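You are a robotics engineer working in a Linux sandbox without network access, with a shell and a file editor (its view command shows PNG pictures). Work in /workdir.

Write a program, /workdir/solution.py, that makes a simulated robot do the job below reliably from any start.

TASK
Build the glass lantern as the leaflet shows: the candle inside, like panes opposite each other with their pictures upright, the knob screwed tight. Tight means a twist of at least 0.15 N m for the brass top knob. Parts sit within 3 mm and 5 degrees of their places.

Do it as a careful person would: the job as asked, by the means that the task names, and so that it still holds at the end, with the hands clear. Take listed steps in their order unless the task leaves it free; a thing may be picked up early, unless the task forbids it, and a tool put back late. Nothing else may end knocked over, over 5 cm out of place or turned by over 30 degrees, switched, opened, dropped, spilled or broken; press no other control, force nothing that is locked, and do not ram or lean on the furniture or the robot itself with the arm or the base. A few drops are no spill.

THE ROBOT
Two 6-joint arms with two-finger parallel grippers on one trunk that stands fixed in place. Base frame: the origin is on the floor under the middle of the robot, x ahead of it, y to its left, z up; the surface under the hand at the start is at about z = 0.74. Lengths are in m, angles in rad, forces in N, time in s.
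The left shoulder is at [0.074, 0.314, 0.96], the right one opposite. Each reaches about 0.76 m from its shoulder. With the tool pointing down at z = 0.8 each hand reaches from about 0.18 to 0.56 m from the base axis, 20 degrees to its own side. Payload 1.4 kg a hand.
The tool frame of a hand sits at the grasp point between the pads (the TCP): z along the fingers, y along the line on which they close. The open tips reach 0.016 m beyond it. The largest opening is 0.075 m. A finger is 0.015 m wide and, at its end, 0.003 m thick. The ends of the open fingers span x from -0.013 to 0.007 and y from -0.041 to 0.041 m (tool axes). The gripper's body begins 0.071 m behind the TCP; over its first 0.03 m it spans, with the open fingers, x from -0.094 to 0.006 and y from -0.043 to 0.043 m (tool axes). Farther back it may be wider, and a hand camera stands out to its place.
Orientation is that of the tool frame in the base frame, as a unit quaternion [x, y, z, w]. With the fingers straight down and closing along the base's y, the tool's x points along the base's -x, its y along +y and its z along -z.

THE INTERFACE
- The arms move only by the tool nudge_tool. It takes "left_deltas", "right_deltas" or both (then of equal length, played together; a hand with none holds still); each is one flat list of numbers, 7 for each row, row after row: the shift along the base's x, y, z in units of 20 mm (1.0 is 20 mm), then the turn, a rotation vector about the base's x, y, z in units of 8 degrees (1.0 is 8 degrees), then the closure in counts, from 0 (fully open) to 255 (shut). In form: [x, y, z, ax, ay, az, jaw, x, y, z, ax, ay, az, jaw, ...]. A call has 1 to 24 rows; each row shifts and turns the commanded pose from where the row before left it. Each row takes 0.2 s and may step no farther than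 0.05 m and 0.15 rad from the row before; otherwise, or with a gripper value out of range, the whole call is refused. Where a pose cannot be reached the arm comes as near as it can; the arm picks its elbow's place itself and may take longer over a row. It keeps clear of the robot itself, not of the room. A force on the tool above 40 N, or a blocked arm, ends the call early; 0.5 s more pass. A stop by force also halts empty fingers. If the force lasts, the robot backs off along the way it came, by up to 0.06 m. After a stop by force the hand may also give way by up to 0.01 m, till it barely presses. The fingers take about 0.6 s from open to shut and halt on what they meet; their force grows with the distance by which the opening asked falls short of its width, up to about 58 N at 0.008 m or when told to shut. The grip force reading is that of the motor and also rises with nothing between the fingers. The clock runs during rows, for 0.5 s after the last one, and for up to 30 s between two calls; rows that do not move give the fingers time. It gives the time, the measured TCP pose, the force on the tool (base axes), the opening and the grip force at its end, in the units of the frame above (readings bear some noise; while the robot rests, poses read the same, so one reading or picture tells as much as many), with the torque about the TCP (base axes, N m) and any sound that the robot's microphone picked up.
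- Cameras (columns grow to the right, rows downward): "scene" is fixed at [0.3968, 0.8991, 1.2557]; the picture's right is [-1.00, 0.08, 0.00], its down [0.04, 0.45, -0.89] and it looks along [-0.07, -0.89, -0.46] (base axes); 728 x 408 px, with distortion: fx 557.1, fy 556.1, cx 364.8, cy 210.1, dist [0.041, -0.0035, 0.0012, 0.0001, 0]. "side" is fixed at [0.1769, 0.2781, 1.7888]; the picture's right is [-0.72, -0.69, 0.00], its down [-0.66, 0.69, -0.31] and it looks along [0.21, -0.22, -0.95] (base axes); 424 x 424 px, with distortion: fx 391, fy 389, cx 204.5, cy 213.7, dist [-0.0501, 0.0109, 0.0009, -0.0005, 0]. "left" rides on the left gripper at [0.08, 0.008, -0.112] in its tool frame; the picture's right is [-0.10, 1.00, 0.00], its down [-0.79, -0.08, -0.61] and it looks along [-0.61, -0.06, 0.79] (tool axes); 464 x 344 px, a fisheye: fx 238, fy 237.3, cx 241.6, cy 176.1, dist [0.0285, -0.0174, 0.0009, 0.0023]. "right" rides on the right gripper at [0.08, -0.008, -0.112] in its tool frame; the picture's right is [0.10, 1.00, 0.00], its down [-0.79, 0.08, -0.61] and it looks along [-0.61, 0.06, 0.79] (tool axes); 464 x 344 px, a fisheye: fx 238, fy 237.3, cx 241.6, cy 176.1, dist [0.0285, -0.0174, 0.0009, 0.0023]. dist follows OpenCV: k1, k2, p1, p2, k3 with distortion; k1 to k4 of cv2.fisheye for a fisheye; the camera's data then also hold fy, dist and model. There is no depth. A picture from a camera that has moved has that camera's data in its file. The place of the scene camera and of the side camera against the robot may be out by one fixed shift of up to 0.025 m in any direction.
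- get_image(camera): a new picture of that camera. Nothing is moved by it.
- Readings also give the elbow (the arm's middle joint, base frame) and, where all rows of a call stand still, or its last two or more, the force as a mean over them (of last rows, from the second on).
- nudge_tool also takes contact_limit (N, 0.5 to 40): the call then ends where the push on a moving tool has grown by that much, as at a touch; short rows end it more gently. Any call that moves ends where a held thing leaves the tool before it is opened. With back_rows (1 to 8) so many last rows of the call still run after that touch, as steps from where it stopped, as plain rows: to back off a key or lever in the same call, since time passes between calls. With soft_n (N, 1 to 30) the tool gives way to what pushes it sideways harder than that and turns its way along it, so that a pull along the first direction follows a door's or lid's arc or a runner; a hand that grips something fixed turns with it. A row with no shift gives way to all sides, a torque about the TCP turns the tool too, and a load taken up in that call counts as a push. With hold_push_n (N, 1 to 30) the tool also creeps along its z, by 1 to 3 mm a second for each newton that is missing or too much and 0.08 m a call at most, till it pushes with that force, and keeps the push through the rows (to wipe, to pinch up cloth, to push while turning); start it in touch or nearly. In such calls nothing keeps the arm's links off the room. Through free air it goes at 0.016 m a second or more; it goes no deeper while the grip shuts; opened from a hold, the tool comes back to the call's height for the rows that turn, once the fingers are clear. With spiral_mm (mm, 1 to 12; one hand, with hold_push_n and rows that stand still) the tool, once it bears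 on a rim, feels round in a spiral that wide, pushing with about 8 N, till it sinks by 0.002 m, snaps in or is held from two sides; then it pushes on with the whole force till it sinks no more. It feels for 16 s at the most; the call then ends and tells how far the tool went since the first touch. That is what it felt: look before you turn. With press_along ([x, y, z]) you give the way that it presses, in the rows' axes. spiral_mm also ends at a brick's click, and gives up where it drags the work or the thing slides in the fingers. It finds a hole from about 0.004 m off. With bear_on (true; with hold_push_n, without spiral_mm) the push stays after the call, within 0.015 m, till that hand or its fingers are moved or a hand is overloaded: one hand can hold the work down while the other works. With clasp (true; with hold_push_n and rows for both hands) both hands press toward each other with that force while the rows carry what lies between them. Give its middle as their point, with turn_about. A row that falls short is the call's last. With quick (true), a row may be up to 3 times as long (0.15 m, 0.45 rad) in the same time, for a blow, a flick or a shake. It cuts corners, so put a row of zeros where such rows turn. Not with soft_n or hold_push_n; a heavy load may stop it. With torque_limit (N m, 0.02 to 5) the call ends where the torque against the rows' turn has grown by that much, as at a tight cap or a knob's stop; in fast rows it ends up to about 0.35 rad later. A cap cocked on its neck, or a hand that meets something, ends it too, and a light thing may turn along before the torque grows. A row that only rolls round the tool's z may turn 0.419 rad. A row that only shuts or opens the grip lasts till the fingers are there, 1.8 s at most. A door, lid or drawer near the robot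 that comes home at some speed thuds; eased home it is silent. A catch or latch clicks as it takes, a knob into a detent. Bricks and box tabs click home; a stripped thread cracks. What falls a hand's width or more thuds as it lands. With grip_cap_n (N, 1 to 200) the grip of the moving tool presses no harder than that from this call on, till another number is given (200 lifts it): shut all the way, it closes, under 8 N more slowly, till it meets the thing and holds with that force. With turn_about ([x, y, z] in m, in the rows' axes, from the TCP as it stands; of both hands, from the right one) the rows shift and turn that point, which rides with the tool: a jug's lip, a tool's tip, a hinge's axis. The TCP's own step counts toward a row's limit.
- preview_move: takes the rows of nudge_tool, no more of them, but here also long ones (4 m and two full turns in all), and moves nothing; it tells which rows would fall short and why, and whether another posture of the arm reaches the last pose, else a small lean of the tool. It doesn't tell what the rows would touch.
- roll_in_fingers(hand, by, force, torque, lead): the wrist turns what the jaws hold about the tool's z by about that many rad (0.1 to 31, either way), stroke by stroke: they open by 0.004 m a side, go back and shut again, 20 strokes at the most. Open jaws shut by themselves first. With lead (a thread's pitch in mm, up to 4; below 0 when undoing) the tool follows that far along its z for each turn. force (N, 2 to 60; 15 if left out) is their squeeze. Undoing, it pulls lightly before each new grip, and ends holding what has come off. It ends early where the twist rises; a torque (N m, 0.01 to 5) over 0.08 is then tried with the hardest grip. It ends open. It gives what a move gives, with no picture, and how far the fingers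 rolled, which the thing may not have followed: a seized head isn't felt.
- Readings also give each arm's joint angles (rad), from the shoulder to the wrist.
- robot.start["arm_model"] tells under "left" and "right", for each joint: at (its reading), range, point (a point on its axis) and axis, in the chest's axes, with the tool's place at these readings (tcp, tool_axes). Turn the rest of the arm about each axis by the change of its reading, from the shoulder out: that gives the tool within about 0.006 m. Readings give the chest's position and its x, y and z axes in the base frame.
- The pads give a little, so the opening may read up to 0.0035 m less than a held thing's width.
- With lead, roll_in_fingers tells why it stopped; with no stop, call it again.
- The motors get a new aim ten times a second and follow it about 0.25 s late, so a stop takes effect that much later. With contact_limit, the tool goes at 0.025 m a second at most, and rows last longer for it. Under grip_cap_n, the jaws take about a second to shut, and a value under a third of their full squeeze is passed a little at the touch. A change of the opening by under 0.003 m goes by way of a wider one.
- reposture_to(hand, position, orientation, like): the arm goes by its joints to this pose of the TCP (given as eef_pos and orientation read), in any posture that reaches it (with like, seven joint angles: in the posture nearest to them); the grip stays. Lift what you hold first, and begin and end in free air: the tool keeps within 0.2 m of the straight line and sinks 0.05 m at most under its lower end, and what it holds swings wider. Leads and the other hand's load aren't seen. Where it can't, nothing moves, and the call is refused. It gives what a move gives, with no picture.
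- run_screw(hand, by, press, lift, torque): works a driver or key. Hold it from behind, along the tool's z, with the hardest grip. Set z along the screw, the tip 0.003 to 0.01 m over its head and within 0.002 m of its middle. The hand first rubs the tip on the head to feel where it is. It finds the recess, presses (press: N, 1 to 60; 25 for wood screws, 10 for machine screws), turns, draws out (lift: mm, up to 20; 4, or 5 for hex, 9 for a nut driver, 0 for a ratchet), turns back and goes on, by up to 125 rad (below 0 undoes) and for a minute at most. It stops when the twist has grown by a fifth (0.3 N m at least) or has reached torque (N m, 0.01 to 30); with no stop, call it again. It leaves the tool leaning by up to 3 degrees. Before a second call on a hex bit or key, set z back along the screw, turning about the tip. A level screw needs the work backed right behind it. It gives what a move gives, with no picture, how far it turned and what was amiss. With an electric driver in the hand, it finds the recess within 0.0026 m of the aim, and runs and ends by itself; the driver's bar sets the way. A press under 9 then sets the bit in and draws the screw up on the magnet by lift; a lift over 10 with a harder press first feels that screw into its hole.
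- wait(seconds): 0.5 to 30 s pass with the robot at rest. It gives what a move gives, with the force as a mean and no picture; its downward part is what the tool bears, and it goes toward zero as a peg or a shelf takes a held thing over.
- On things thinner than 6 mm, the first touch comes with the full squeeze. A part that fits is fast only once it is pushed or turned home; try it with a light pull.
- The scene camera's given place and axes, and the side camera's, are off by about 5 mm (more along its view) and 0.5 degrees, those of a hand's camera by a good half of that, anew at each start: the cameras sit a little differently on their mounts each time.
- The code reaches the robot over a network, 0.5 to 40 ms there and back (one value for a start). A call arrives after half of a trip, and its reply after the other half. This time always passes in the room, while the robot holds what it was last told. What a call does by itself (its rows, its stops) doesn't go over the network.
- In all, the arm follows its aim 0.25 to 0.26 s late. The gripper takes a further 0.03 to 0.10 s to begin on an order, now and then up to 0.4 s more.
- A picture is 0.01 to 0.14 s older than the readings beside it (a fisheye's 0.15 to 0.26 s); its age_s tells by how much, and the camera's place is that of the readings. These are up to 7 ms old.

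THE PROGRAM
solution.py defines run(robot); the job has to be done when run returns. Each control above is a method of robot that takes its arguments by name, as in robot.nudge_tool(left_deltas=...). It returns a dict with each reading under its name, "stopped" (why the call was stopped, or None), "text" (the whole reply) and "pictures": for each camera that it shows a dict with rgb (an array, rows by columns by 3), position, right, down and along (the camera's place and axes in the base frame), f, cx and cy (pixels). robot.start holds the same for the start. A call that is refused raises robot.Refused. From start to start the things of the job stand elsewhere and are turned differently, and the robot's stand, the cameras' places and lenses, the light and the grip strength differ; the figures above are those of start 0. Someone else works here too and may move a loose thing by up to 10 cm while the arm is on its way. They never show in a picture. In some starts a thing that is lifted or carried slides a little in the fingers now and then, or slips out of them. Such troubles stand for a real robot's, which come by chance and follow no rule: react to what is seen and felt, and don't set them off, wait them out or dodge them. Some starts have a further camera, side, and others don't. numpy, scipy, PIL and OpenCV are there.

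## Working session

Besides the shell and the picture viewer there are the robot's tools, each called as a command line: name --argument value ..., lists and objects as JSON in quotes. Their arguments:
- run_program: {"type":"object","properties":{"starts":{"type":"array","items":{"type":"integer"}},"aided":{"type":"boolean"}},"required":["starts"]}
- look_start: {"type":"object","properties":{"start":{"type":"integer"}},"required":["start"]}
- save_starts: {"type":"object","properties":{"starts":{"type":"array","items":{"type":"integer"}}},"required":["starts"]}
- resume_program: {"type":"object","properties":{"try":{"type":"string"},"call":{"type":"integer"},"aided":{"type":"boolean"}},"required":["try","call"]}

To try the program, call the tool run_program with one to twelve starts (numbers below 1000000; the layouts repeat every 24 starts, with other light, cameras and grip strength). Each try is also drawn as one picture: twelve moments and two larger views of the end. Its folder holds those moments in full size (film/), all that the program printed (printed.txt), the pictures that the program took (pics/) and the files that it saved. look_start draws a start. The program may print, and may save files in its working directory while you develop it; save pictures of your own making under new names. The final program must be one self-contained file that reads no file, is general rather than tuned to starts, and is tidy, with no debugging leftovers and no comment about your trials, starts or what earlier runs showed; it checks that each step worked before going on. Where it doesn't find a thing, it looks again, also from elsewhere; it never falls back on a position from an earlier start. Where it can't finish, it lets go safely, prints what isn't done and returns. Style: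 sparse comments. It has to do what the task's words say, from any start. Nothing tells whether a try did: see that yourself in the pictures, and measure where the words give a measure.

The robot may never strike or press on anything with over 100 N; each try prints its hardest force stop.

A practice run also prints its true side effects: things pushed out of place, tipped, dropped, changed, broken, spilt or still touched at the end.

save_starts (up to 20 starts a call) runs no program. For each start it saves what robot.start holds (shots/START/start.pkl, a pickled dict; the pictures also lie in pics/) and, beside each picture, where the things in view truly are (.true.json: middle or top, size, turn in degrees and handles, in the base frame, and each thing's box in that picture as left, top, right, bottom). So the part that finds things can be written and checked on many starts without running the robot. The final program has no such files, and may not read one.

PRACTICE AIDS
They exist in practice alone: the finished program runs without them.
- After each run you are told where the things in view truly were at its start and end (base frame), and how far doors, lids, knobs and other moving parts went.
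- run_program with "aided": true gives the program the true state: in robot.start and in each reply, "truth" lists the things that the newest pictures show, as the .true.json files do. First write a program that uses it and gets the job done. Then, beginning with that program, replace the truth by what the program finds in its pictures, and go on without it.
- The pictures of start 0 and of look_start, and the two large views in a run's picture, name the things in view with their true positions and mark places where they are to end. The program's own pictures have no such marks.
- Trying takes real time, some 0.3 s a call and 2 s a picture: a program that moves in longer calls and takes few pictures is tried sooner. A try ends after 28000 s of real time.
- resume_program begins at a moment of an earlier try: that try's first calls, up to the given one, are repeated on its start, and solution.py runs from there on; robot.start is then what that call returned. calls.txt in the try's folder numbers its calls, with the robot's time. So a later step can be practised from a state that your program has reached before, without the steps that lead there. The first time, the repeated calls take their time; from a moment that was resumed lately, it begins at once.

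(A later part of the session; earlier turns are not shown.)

View /workdir/v/scene.png

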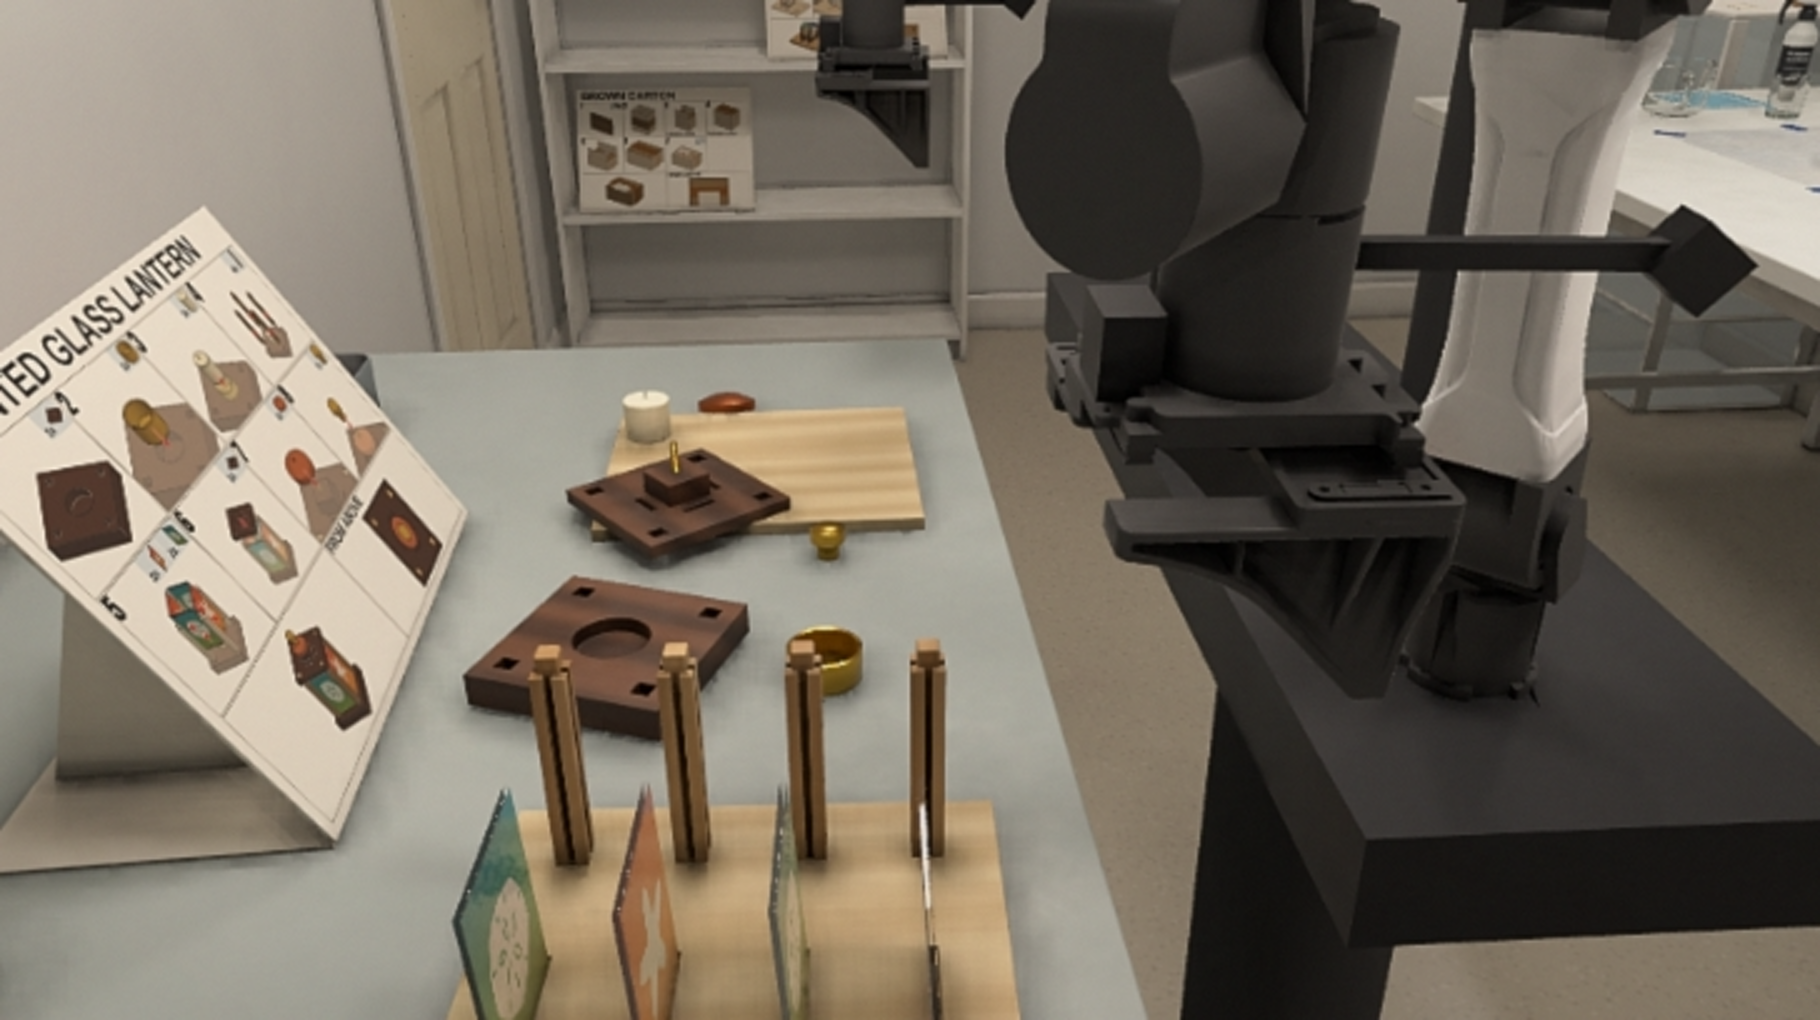

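View /workdir/v/side.png

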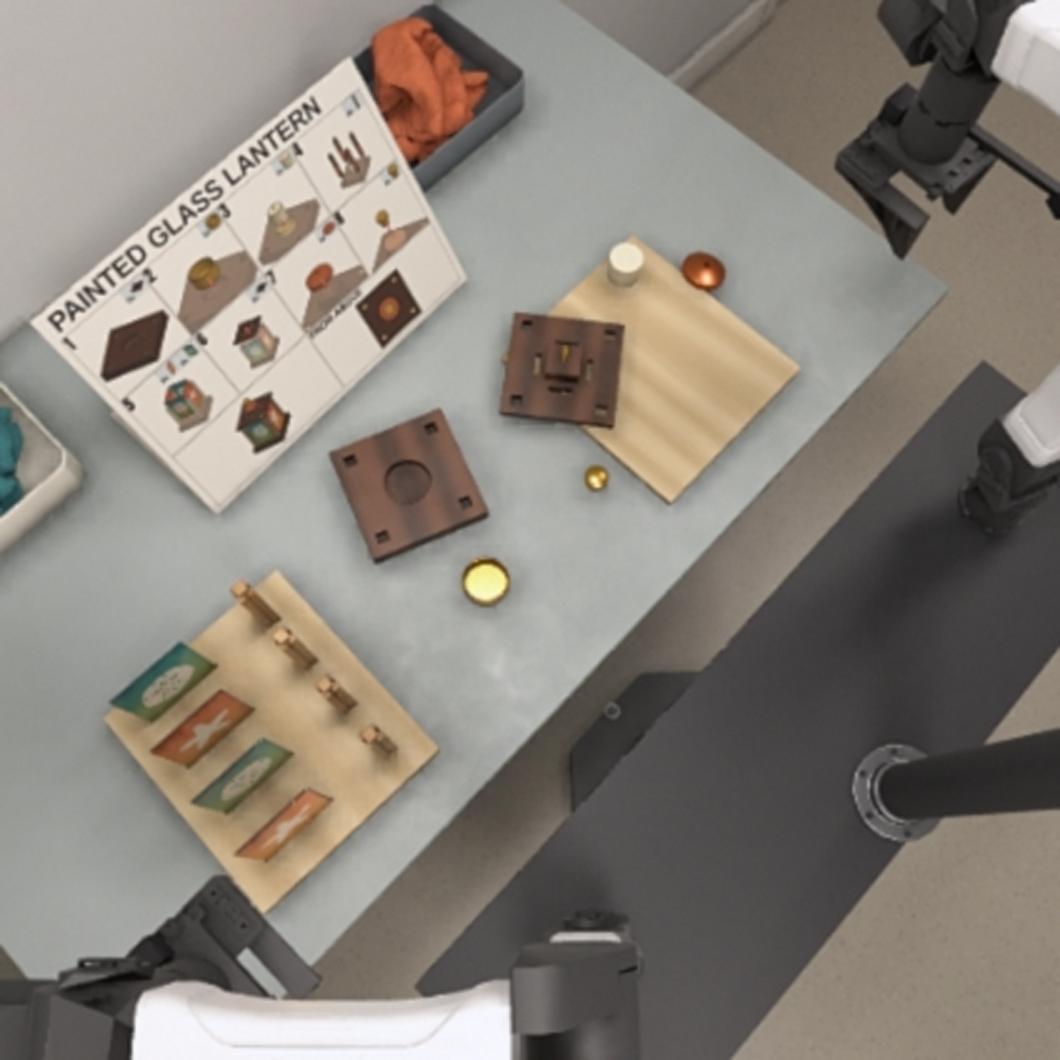

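```bash
cd /workdir; cat > /tmp/b.py <<'E'
import pickle, json, glob, numpy as np, cv2
rows={}
for s in range(24):
    th={}
    for f in sorted(glob.glob(f'shots/{s}/pics/*.true.json')):
        for t in json.load(open(f))['things']:
            th[(t['name'],tuple(t['centre']))]=t
    for k,t in sorted(th.items()):
        rows.setdefault(t['name'],[]).append((s,t))
for n,l in rows.items():
    if n in('grooved post','starfish pane','sand dollar pane'): continue
    print(n, len(l))
    print('; '.join(f"{s}:{t['centre'][0]:.2f},{t['centre'][1]:.2f},{t['centre'][2]:.3f} y{t['yaw']:.0f} t{t['tilt']}" for s,t in l))
print([ (n,len(l)) for n,l in rows.items()])
for s in range(24):
    print(s,[t['name'][:2]+str(t['tilt'])+'/'+str(int(t['yaw'])) for x,t in sorted([(t['centre'][0],t) for n in rows if 'pane' in n and 'board' not in n for ss,t in rows[n] if ss==s],key=lambda a:a[0])], end=' ')
ims=[]
for s in range(24):
    im=cv2.imread(f'shots/{s}/pics/000_side.png'); im=cv2.resize(im,(480,480*im.shape[0]//im.shape[1])); o=np.zeros((480,480,3),np.uint8); o[:im.shape[0]]=im[:480]
    cv2.putText(o,str(s),(5,25),0,0.9,(0,0,255),2); ims.append(o)
for j in range(2):
    cv2.imwrite(f'v/sides{j}.png',np.vstack([np.hstack(ims[j*12+i*4:j*12+i*4+4]) for i in range(3)]))
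for s in range(24):
    st=pickle.load(open(f'shots/{s}/start.pkl','rb'))
    print(s,[(c,p['rgb'].shape[:2],p['f']) for c,p in st['pictures'].items()], st['pictures']['side']['position'])
E
python3 /tmp/b.py
```

```text
brass candle cup 24
0:0.40,0.10,0.752 y119 t0; 1:0.40,-0.15,0.752 y-81 t0; 2:0.35,-0.05,0.752 y-145 t0; 3:0.36,-0.35,0.764 y54 t0; 4:0.27,0.13,0.752 y-178 t0; 5:0.64,0.05,0.752 y13 t0; 6:0.36,0.08,0.752 y52 t0; 7:0.28,-0.20,0.752 y-9 t0; 8:0.23,0.22,0.752 y40 t0; 9:0.29,-0.01,0.752 y-176 t0; 10:0.47,-0.30,0.764 y-23 t0; 11:0.41,-0.12,0.752 y-64 t0; 12:0.29,-0.44,0.764 y-66 t0; 13:0.35,-0.11,0.752 y173 t0; 14:0.51,-0.37,0.758 y-178 t15; 15:0.47,-0.13,0.764 y-179 t0; 16:0.31,-0.54,0.752 y-3 t0; 17:0.33,-0.22,0.764 y42 t0; 18:0.35,-0.26,0.764 y105 t0; 19:0.32,-0.37,0.764 y-42 t0; 20:0.30,-0.41,0.759 y132 t20; 21:0.55,-0.05,0.752 y-15 t0; 22:0.38,-0.06,0.764 y86 t0; 23:0.56,-0.42,0.759 y-93 t18
brass top knob 24
0:0.39,-0.07,0.754 y88 t0; 1:0.35,-0.27,0.754 y113 t0; 2:0.53,-0.06,0.754 y147 t0; 3:0.65,-0.29,0.754 y133 t94; 4:0.38,-0.20,0.766 y-43 t0; 5:0.46,-0.32,0.754 y-80 t0; 6:0.66,-0.28,0.754 y-158 t0; 7:0.57,-0.52,0.754 y113 t0; 8:0.23,-0.14,0.754 y-41 t0; 9:0.56,-0.19,0.754 y12 t0; 10:0.60,-0.28,0.754 y67 t0; 11:0.58,-0.43,0.754 y110 t0; 12:0.47,-0.40,0.766 y143 t0; 13:0.35,-0.18,0.754 y155 t0; 14:0.43,-0.29,0.766 y-64 t0; 15:0.58,-0.16,0.754 y68 t0; 16:0.30,-0.24,0.754 y111 t0; 17:0.36,-0.05,0.754 y-105 t0; 18:0.61,-0.33,0.754 y171 t0; 19:0.28,-0.23,0.754 y19 t0; 20:0.56,-0.26,0.754 y60 t0; 21:0.33,-0.24,0.766 y-130 t0; 22:0.58,-0.35,0.754 y-131 t0; 23:0.41,-0.23,0.766 y-102 t0
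copper cowl 24
0:0.48,-0.37,0.755 y166 t15; 1:0.34,-0.39,0.754 y110 t13; 2:0.55,-0.41,0.748 y121 t0; 3:0.36,-0.10,0.748 y-69 t0; 4:0.41,-0.27,0.760 y87 t0; 5:0.39,-0.27,0.760 y45 t0; 6:0.59,-0.36,0.756 y31 t17; 7:0.34,-0.47,0.760 y0 t0; 8:0.49,-0.29,0.760 y166 t0; 9:0.54,-0.29,0.757 y79 t19; 10:0.39,-0.35,0.759 y-95 t24; 11:0.57,-0.23,0.760 y178 t0; 12:0.27,-0.34,0.760 y-100 t0; 13:0.54,-0.17,0.748 y167 t0; 14:0.35,-0.16,0.760 y85 t0; 15:0.46,-0.34,0.748 y76 t0; 16:0.56,-0.47,0.755 y83 t14; 17:0.29,-0.04,0.748 y103 t0; 18:0.48,-0.32,0.760 y150 t0; 19:0.33,-0.46,0.760 y24 t0; 20:0.39,-0.38,0.760 y22 t0; 21:0.43,-0.48,0.748 y14 t0; 22:0.50,-0.30,0.760 y116 t0; 23:0.47,-0.26,0.760 y51 t0
lantern plinth 24
0:0.54,0.08,0.753 y158 t0; 1:0.41,0.02,0.753 y-126 t0; 2:0.49,0.12,0.753 y119 t0; 3:0.36,0.04,0.753 y-20 t0; 4:0.44,0.15,0.753 y141 t0; 5:0.42,0.07,0.753 y-126 t0; 6:0.56,0.09,0.753 y-39 t0; 7:0.54,-0.01,0.753 y-84 t0; 8:0.41,0.14,0.753 y132 t0; 9:0.47,0.10,0.753 y157 t0; 10:0.49,0.10,0.753 y147 t0; 11:0.35,0.07,0.753 y-20 t0; 12:0.44,-0.01,0.753 y-136 t0; 13:0.51,-0.00,0.753 y32 t0; 14:0.41,0.01,0.753 y71 t0; 15:0.48,0.14,0.753 y29 t0; 16:0.43,-0.05,0.753 y-65 t0; 17:0.54,0.05,0.753 y57 t0; 18:0.40,0.14,0.753 y56 t0; 19:0.36,-0.10,0.753 y110 t0; 20:0.32,0.06,0.753 y-37 t0; 21:0.36,0.02,0.753 y-79 t0; 22:0.44,0.17,0.753 y-1 t0; 23:0.35,0.02,0.753 y-117 t0
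lantern roof 24
0:0.52,-0.15,0.781 y126 t0; 1:0.57,-0.24,0.781 y145 t0; 2:0.55,-0.19,0.781 y-90 t0; 3:0.56,-0.20,0.781 y95 t0; 4:0.48,-0.06,0.781 y-144 t7; 5:0.55,-0.17,0.781 y91 t0; 6:0.43,-0.31,0.781 y-169 t0; 7:0.51,-0.30,0.781 y-151 t0; 8:0.50,-0.04,0.778 y-93 t8; 9:0.45,-0.14,0.781 y-90 t0; 10:0.51,-0.10,0.780 y73 t7; 11:0.37,-0.28,0.781 y-50 t0; 12:0.43,-0.23,0.781 y161 t0; 13:0.63,-0.42,0.781 y16 t0; 14:0.57,-0.17,0.781 y180 t0; 15:0.31,-0.29,0.781 y-133 t0; 16:0.42,-0.29,0.781 y117 t0; 17:0.49,-0.21,0.781 y76 t0; 18:0.51,-0.15,0.781 y93 t0; 19:0.45,-0.34,0.781 y-90 t0; 20:0.36,-0.20,0.781 y167 t0; 21:0.50,-0.29,0.781 y-93 t0; 22:0.59,-0.07,0.781 y-105 t0; 23:0.55,-0.13,0.777 y-172 t6
pane board 24
0:0.45,0.38,0.749 y-93 t0; 1:0.50,0.27,0.749 y-90 t0; 2:0.49,0.36,0.749 y-87 t0; 3:0.45,0.32,0.749 y-90 t0; 4:0.39,0.44,0.749 y-88 t0; 5:0.50,0.42,0.749 y-90 t0; 6:0.49,0.39,0.749 y-86 t0; 7:0.45,0.22,0.749 y-92 t0; 8:0.40,0.43,0.749 y-86 t0; 9:0.40,0.42,0.749 y-90 t0; 10:0.45,0.37,0.749 y-90 t0; 11:0.45,0.34,0.749 y-86 t0; 12:0.40,0.27,0.749 y-90 t0; 13:0.50,0.27,0.749 y-90 t0; 14:0.45,0.37,0.749 y-90 t0; 15:0.39,0.42,0.749 y-89 t0; 16:0.39,0.21,0.749 y-85 t0; 17:0.45,0.37,0.749 y-90 t0; 18:0.45,0.40,0.749 y-93 t0; 19:0.39,0.21,0.749 y-90 t0; 20:0.39,0.32,0.749 y-85 t0; 21:0.45,0.27,0.749 y-90 t0; 22:0.49,0.43,0.749 y-89 t0; 23:0.45,0.32,0.749 y-90 t0
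roof board 24
0:0.45,-0.23,0.746 y-90 t0; 1:0.50,-0.33,0.746 y-90 t0; 2:0.50,-0.23,0.746 y-90 t0; 3:0.45,-0.28,0.746 y-90 t0; 4:0.40,-0.18,0.746 y-90 t0; 5:0.50,-0.18,0.746 y-90 t0; 6:0.50,-0.23,0.746 y-90 t0; 7:0.46,-0.38,0.746 y-93 t0; 8:0.40,-0.18,0.746 y-90 t0; 9:0.40,-0.18,0.746 y-90 t0; 10:0.45,-0.23,0.746 y-90 t0; 11:0.45,-0.28,0.746 y-90 t0; 12:0.40,-0.32,0.746 y-88 t0; 13:0.50,-0.33,0.746 y-90 t0; 14:0.45,-0.23,0.746 y-90 t0; 15:0.40,-0.18,0.746 y-90 t0; 16:0.40,-0.38,0.746 y-90 t0; 17:0.43,-0.23,0.746 y-89 t0; 18:0.45,-0.23,0.746 y-90 t0; 19:0.40,-0.38,0.746 y-90 t0; 20:0.40,-0.28,0.746 y-90 t0; 21:0.45,-0.33,0.746 y-93 t0; 22:0.50,-0.18,0.746 y-90 t0; 23:0.43,-0.27,0.746 y-94 t0
stub candle 24
0:0.55,-0.30,0.770 y-100 t0; 1:0.45,-0.47,0.764 y82 t20; 2:0.37,-0.28,0.770 y-86 t0; 3:0.54,-0.08,0.758 y-46 t0; 4:0.32,-0.09,0.770 y-151 t0; 5:0.58,-0.02,0.760 y6 t90; 6:0.47,-0.08,0.758 y159 t0; 7:0.45,-0.46,0.770 y20 t0; 8:0.24,0.05,0.758 y133 t0; 9:0.23,-0.12,0.758 y94 t0; 10:0.33,-0.03,0.758 y-13 t0; 11:0.39,-0.42,0.764 y164 t21; 12:0.42,-0.50,0.758 y81 t0; 13:0.51,-0.29,0.770 y28 t0; 14:0.54,-0.05,0.758 y-34 t0; 15:0.30,0.13,0.758 y-164 t0; 16:0.24,-0.43,0.758 y-26 t0; 17:0.53,-0.37,0.764 y-155 t23; 18:0.28,-0.19,0.758 y-1 t0; 19:0.41,-0.55,0.758 y162 t0; 20:0.46,-0.37,0.770 y173 t0; 21:0.36,-0.38,0.770 y-173 t0; 22:0.37,0.01,0.758 y-35 t0; 23:0.61,-0.30,0.758 y-159 t0
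[('brass candle cup', 24), ('brass top knob', 24), ('copper cowl', 24), ('grooved post', 96), ('lantern plinth', 24), ('lantern roof', 24), ('pane board', 24), ('roof board', 24), ('sand dollar pane', 48), ('starfish pane', 48), ('stub candle', 24)]
0 ['st3/-93', 'sa3/-93', 'st3/-93', 'sa3/-93'] 1 ['st3/-90', 'sa3/-90', 'st3/-90', 'sa3/-90'] 2 ['st3/-87', 'sa3/-87', 'st3/-87', 'sa3/-87'] 3 ['st3/-90', 'sa3/-90', 'st3/-90', 'sa3/-90'] 4 ['st3/-88', 'sa3/-88', 'st3/-88', 'sa3/-88'] 5 ['st3/-90', 'sa3/-90', 'st3/-90', 'sa3/-90'] 6 ['st3/-86', 'sa3/-86', 'st3/-86', 'sa3/-86'] 7 ['st3/-92', 'sa3/-92', 'st3/-92', 'sa3/-92'] 8 ['st3/-86', 'sa3/-86', 'st3/-86', 'sa3/-86'] 9 ['st3/-90', 'sa3/-90', 'st3/-90', 'sa3/-90'] 10 ['st3/-90', 'sa3/-90', 'st3/-90', 'sa3/-90'] 11 ['st3/-86', 'sa3/-86', 'st3/-86', 'sa3/-86'] 12 ['st3/-90', 'sa3/-90', 'st3/-90', 'sa3/-90'] 13 ['st3/-90', 'sa3/-90', 'st3/-90', 'sa3/-90'] 14 ['st3/-90', 'sa3/-90', 'st3/-90', 'sa3/-90'] 15 ['st3/-89', 'sa3/-89', 'st3/-89', 'sa3/-89'] 16 ['st3/-85', 'sa3/-85', 'st3/-85', 'sa3/-85'] 17 ['st3/-90', 'sa3/-90', 'st3/-90', 'sa3/-90'] 18 ['st3/-93', 'sa3/-93', 'st3/-93', 'sa3/-93'] 19 ['st3/-90', 'sa3/-90', 'st3/-90', 'sa3/-90'] 20 ['st3/-85', 'sa3/-85', 'st3/-85', 'sa3/-85'] 21 ['st3/-90', 'sa3/-90', 'st3/-90', 'sa3/-90'] 22 ['st3/-89', 'sa3/-89', 'st3/-89', 'sa3/-89'] 23 ['st3/-90', 'sa3/-90', 'st3/-90', 'sa3/-90'] 0 [('scene', (408, 728), 557.1), ('right', (344, 464), 238.0), ('left', (344, 464), 238.0), ('side', (424, 424), 391.0)] [0.1769 0.2781 1.7888]
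1 [('scene', (408, 728), 557.1), ('right', (344, 464), 238.0), ('left', (344, 464), 238.0), ('side', (424, 424), 523.1)] [ 0.1233 -0.2694  2.1502]
2 [('scene', (408, 728), 557.1), ('right', (344, 464), 238.0), ('left', (344, 464), 238.0), ('side', (424, 424), 552.9)] [-0.0121  0.2511  2.1451]
3 [('scene', (408, 728), 557.1), ('right', (344, 464), 238.0), ('left', (344, 464), 238.0), ('side', (424, 424), 509.3)] [0.4846 0.0391 2.1664]
4 [('scene', (408, 728), 557.1), ('right', (344, 464), 238.0), ('left', (344, 464), 238.0), ('side', (424, 424), 466.1)] [ 0.1571 -0.1601  1.7839]
5 [('scene', (408, 728), 557.1), ('right', (344, 464), 238.0), ('left', (344, 464), 238.0), ('side', (424, 424), 351.5)] [ 0.1232 -0.0577  1.7998]
6 [('scene', (408, 728), 557.1), ('right', (344, 464), 238.0), ('left', (344, 464), 238.0), ('side', (424, 424), 401.0)] [0.1882 0.1233 1.8566]
7 [('scene', (408, 728), 557.1), ('right', (344, 464), 238.0), ('left', (344, 464), 238.0), ('side', (424, 424), 348.8)] [ 0.1586 -0.1625  1.8975]
8 [('scene', (408, 728), 557.1), ('right', (344, 464), 238.0), ('left', (344, 464), 238.0), ('side', (424, 424), 367.4)] [ 0.0829 -0.1552  1.7813]
9 [('scene', (408, 728), 557.1), ('right', (344, 464), 238.0), ('left', (344, 464), 238.0), ('side', (424, 424), 383.9)] [ 0.13   -0.0238  1.8257]
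10 [('scene', (408, 728), 557.1), ('right', (344, 464), 238.0), ('left', (344, 464), 238.0), ('side', (424, 424), 352.5)] [0.1131 0.1757 1.7911]
11 [('scene', (408, 728), 557.1), ('right', (344, 464), 238.0), ('left', (344, 464), 238.0), ('side', (424, 424), 368.5)] [0.2877 0.3577 1.7978]
12 [('scene', (408, 728), 549.3), ('right', (344, 464), 238.0), ('left', (344, 464), 238.0), ('side', (424, 424), 364.1)] [ 0.1758 -0.4088  1.7656]
13 [('scene', (408, 728), 557.1), ('right', (344, 464), 238.0), ('left', (344, 464), 238.0), ('side', (424, 424), 328.3)] [ 0.2031 -0.02    1.9005]
14 [('scene', (408, 728), 557.1), ('right', (344, 464), 238.0), ('left', (344, 464), 238.0), ('side', (424, 424), 429.4)] [0.213  0.3207 1.771 ]
15 [('scene', (408, 728), 490.1), ('right', (344, 464), 238.0), ('left', (344, 464), 238.0), ('side', (424, 424), 398.4)] [-0.2405  0.7464  1.1506]
16 [('scene', (408, 728), 557.1), ('right', (344, 464), 238.0), ('left', (344, 464), 238.0), ('side', (424, 424), 346.5)] [ 0.1836 -0.0507  1.8612]
17 [('scene', (408, 728), 557.1), ('right', (344, 464), 238.0), ('left', (344, 464), 238.0), ('side', (424, 424), 448.5)] [0.7145 0.2283 2.132 ]
18 [('scene', (408, 728), 557.1), ('right', (344, 464), 238.0), ('left', (344, 464), 238.0), ('side', (424, 424), 552.9)] [ 0.1556 -0.35    2.1077]
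19 [('scene', (408, 728), 497.7), ('right', (344, 464), 238.0), ('left', (344, 464), 238.0), ('side', (424, 424), 349.8)] [ 0.2487 -0.2148  1.855 ]
20 [('scene', (408, 728), 505.6), ('right', (344, 464), 238.0), ('left', (344, 464), 238.0), ('side', (424, 424), 323.3)] [ 0.1764 -0.2231  1.8659]
21 [('scene', (408, 728), 518.7), ('right', (344, 464), 238.0), ('left', (344, 464), 238.0), ('side', (424, 424), 371.6)] [ 0.2126 -0.2724  1.8041]
22 [('scene', (408, 728), 557.1), ('right', (344, 464), 238.0), ('left', (344, 464), 238.0), ('side', (424, 424), 418.4)] [0.2297 0.2189 1.8257]
23 [('scene', (408, 728), 557.1), ('right', (344, 464), 238.0), ('left', (344, 464), 238.0), ('side', (424, 424), 368.2)] [ 0.203  -0.2867  1.7905]
```

View /workdir/v/sides0.png

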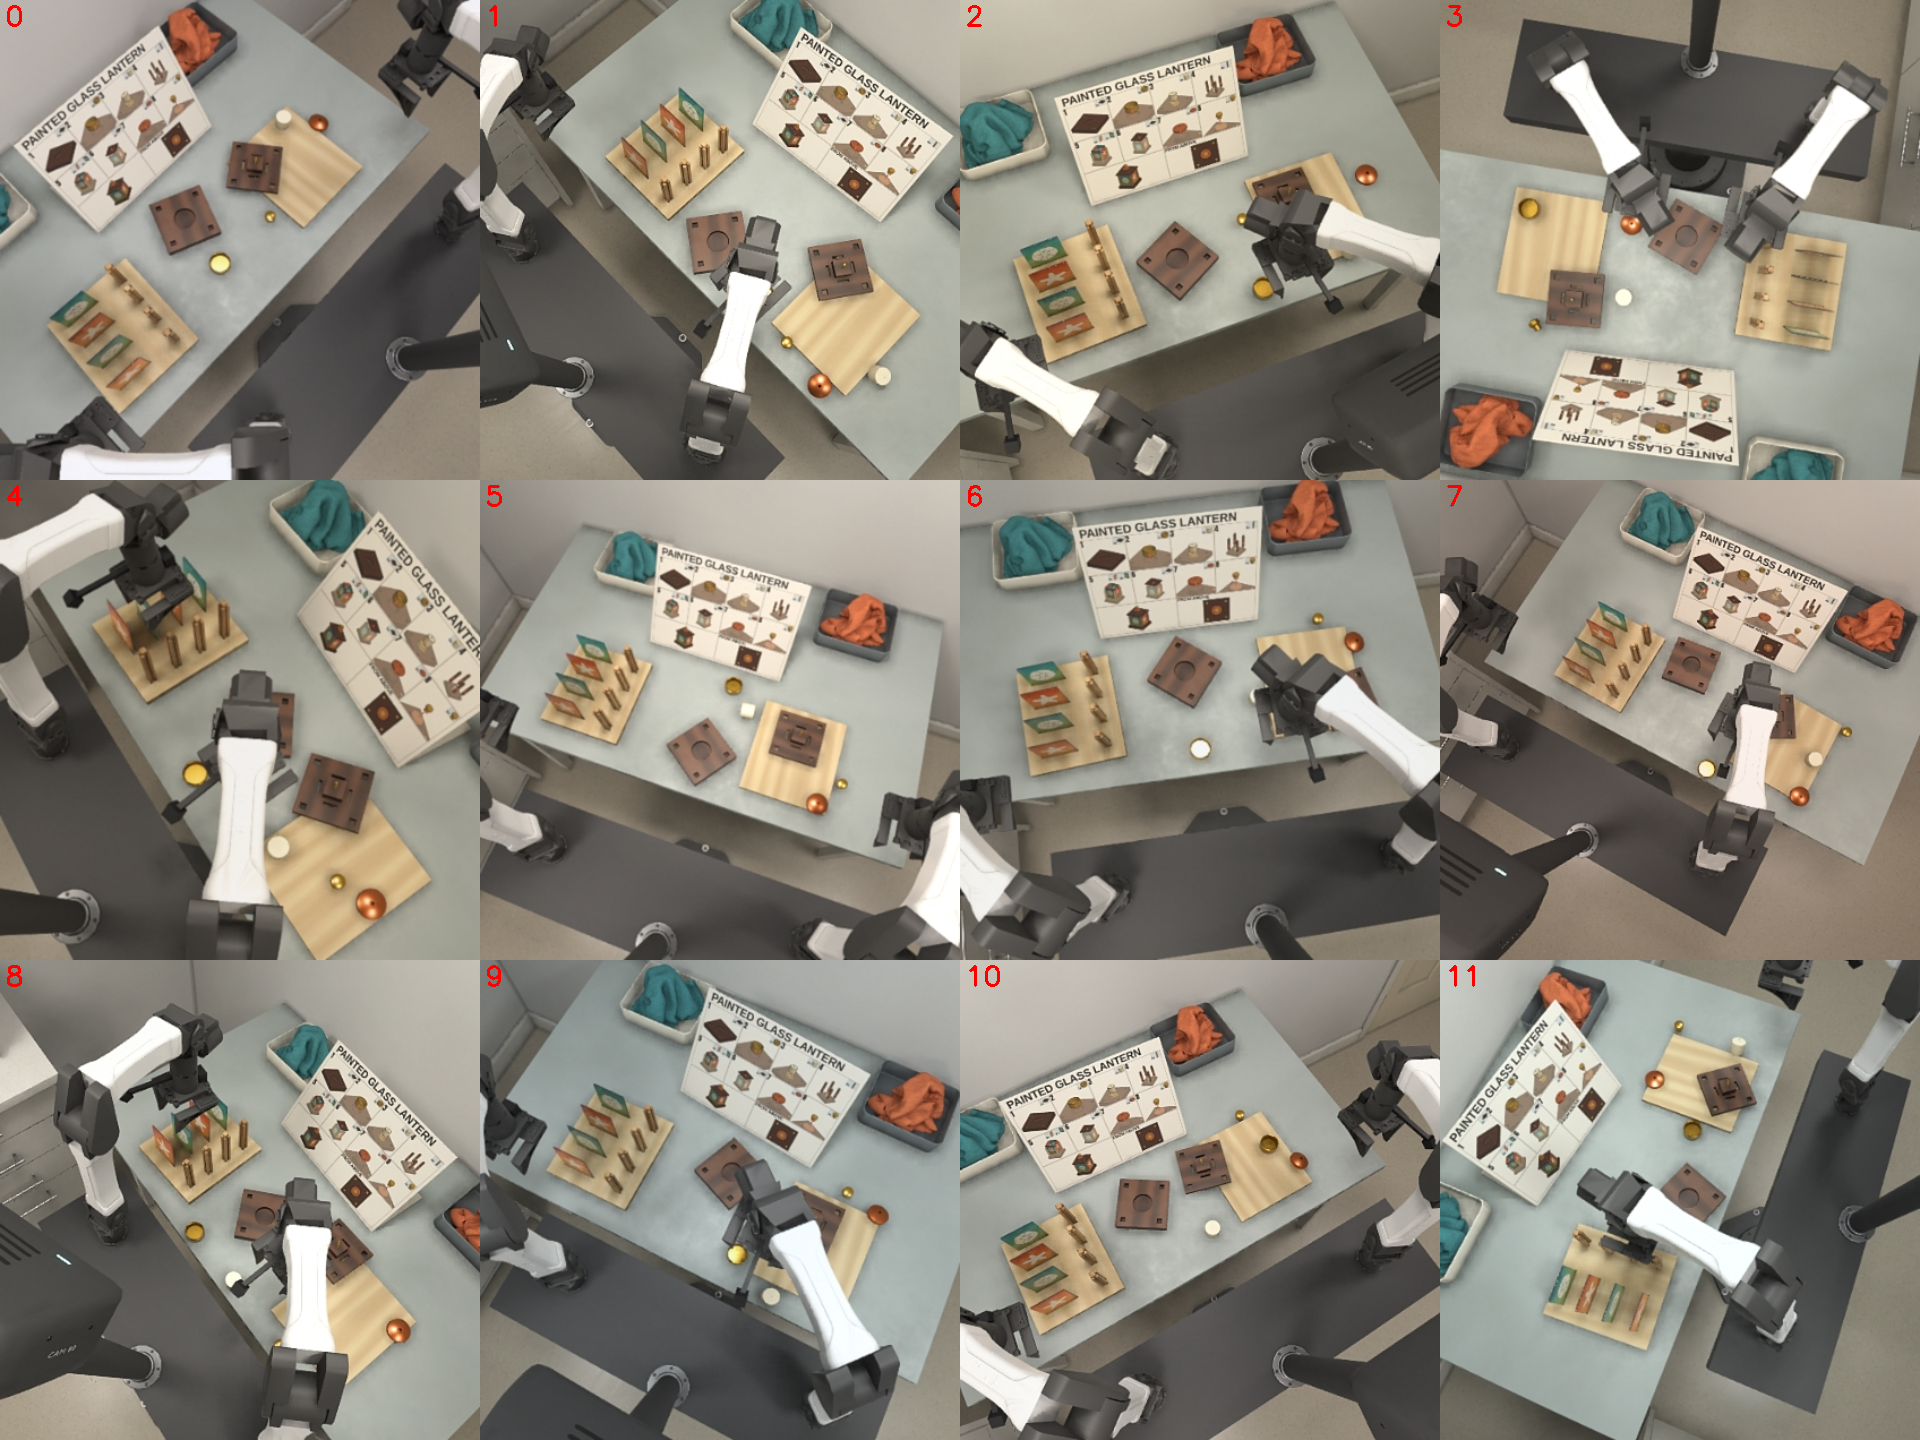

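View /workdir/v/sides1.png

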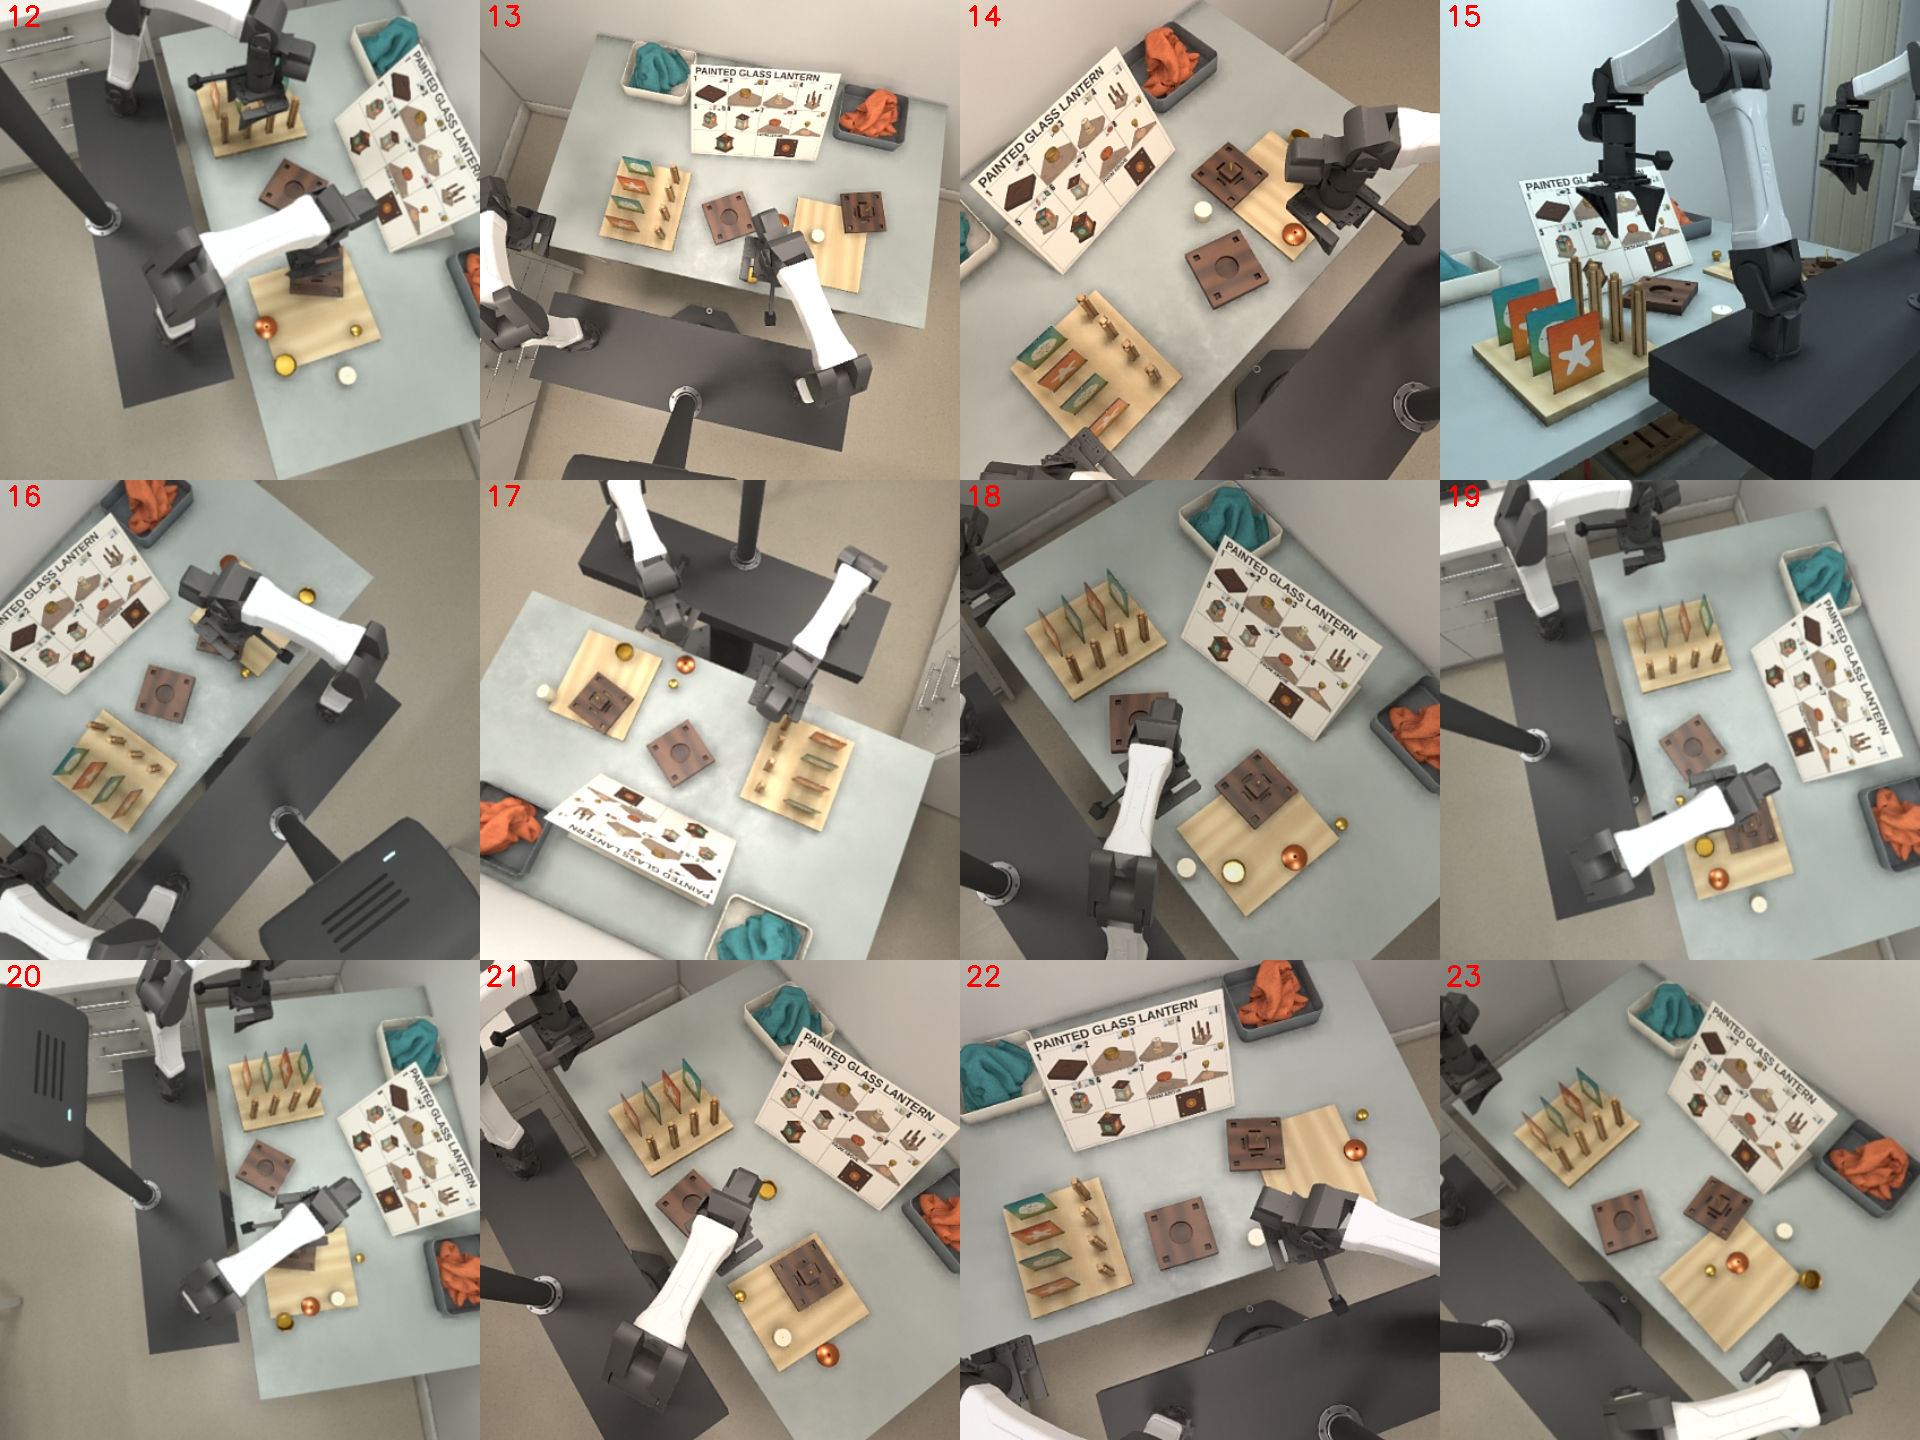

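```bash
cd /workdir; cat > /tmp/c.py <<'E'
import pickle, numpy as np
from scipy.spatial.transform import Rotation as Ro
np.set_printoptions(precision=4,suppress=True,linewidth=160)
def zero(m,q):
    P=np.array(m['point']);A=np.array(m['axis']);at=np.array(m['at'])
    R=np.eye(3);t=np.zeros(3);pts=[];ax=[]
    for i in range(7):
        pts.append(R@P[i]+t);ax.append(R@A[i])
        if i==2: continue
        r=Ro.from_rotvec(A[i]/np.linalg.norm(A[i])*(q[i]-at[i])).as_matrix()
        t=R@(P[i]-r@P[i])+t;R=R@r
    return np.array(pts),np.array(ax),R@m['tcp']+t,R@np.array(m['tool_axes']).T
for h in ['left','right']:
    out=[]
    for s in range(24):
        st=pickle.load(open(f'shots/{s}/start.pkl','rb'))
        p,a,t,R=zero(st['arm_model'][h],[0,0,0,np.pi/2,np.pi/2,np.pi/2,0])
        out.append(np.vstack([p,a,t,R]))
        pic=st['pictures'][h]; Rt=Ro.from_quat(st[h+'_orientation']).as_matrix()
        if s<4: print(Rt.T@(pic['position']-st[h+'_eef_pos']), (Rt.T@np.c_[pic['right'],pic['down'],pic['along']]).ravel(), pic['cx'],pic['cy'],pic['dist'])
    out=np.array(out);print(h);print(np.c_[out.mean(0),out.std(0)])
E
python3 /tmp/c.py
```

```text
[ 0.0795  0.0076 -0.1127] [-0.0946 -0.7864 -0.6105  0.9955 -0.0751 -0.0575 -0.0006 -0.6131  0.79  ] 241.6 176.1 [ 0.0285 -0.0174  0.0009  0.0023]
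[ 0.079   0.0076 -0.113 ] [-0.0982 -0.7871 -0.6089  0.9952 -0.078  -0.0596 -0.0006 -0.6118  0.791 ] 241.6 176.1 [ 0.0285 -0.0174  0.0009  0.0023]
[ 0.0799  0.0069 -0.1128] [-0.0986 -0.7875 -0.6083  0.9952 -0.0782 -0.0599 -0.0005 -0.6113  0.7914] 241.6 176.1 [ 0.0285 -0.0174  0.0009  0.0023]
[ 0.081   0.0079 -0.113 ] [-0.0983 -0.7882 -0.6074  0.9952 -0.0784 -0.0594 -0.0007 -0.6104  0.7921] 241.6 176.1 [ 0.0285 -0.0174  0.0009  0.0023]
left
[[ 0.06    0.3    -0.0409  0.      0.      0.    ]
 [ 0.08    0.3    -0.      0.      0.      0.    ]
 [ 0.08    0.3     0.      0.      0.      0.    ]
 [ 0.08    0.3     0.264   0.      0.      0.    ]
 [ 0.325   0.3     0.324   0.      0.      0.    ]
 [ 0.3645  0.3     0.25    0.      0.      0.    ]
 [ 0.325   0.3     0.2147  0.      0.      0.    ]
 [ 0.      0.     -1.      0.      0.      0.    ]
 [-0.      1.      0.      0.0001  0.      0.    ]
 [ 0.      0.      0.      0.      0.      0.    ]
 [-0.      1.     -0.      0.0001  0.      0.    ]
 [-0.      1.     -0.      0.0001  0.      0.    ]
 [ 1.      0.     -0.      0.      0.0001  0.0001]
 [-0.     -0.      1.      0.0001  0.0001  0.    ]
 [ 0.281   0.3     0.0837  0.      0.      0.    ]
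 [-1.     -0.      0.      0.      0.0001  0.0001]
 [-0.      1.      0.      0.0001  0.      0.0001]
 [-0.      0.     -1.      0.0001  0.0001  0.    ]]
[ 0.0802 -0.0077 -0.1115] [ 0.1004 -0.7855 -0.6106  0.995   0.0801  0.0604  0.0013 -0.6136  0.7896] 241.6 176.1 [ 0.0285 -0.0174  0.0009  0.0023]
[ 0.0799 -0.0074 -0.1115] [ 0.0971 -0.7875 -0.6087  0.9952  0.0767  0.0596 -0.0003 -0.6115  0.7913] 241.6 176.1 [ 0.0285 -0.0174  0.0009  0.0023]
[ 0.0799 -0.0076 -0.1116] [ 0.0958 -0.7879 -0.6082  0.9954  0.0757  0.0587 -0.0001 -0.611   0.7916] 241.6 176.1 [ 0.0285 -0.0174  0.0009  0.0023]
[ 0.08   -0.0079 -0.1115] [ 0.0968 -0.788  -0.6079  0.9953  0.0765  0.0593 -0.0002 -0.6108  0.7918] 241.6 176.1 [ 0.0285 -0.0174  0.0009  0.0023]
right
[[ 0.06   -0.3    -0.0409  0.      0.      0.    ]
 [ 0.08   -0.3    -0.      0.      0.      0.    ]
 [ 0.08   -0.3    -0.      0.      0.      0.    ]
 [ 0.08   -0.3     0.264   0.      0.      0.    ]
 [ 0.325  -0.3     0.324   0.      0.      0.    ]
 [ 0.3645 -0.3     0.25    0.      0.      0.    ]
 [ 0.325  -0.3     0.2147  0.      0.      0.    ]
 [ 0.      0.      1.      0.      0.      0.    ]
 [ 0.      1.      0.      0.0001  0.      0.    ]
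 [ 0.      0.      0.      0.      0.      0.    ]
 [ 0.      1.      0.      0.0001  0.      0.    ]
 [ 0.      1.      0.      0.0001  0.      0.    ]
 [-1.      0.     -0.      0.      0.0001  0.0001]
 [ 0.     -0.     -1.      0.0001  0.0001  0.    ]
 [ 0.281  -0.3     0.0837  0.      0.      0.    ]
 [-1.      0.      0.      0.      0.0001  0.0001]
 [ 0.      1.     -0.      0.0001  0.      0.0001]
 [-0.     -0.     -1.      0.0001  0.0001  0.    ]]
```

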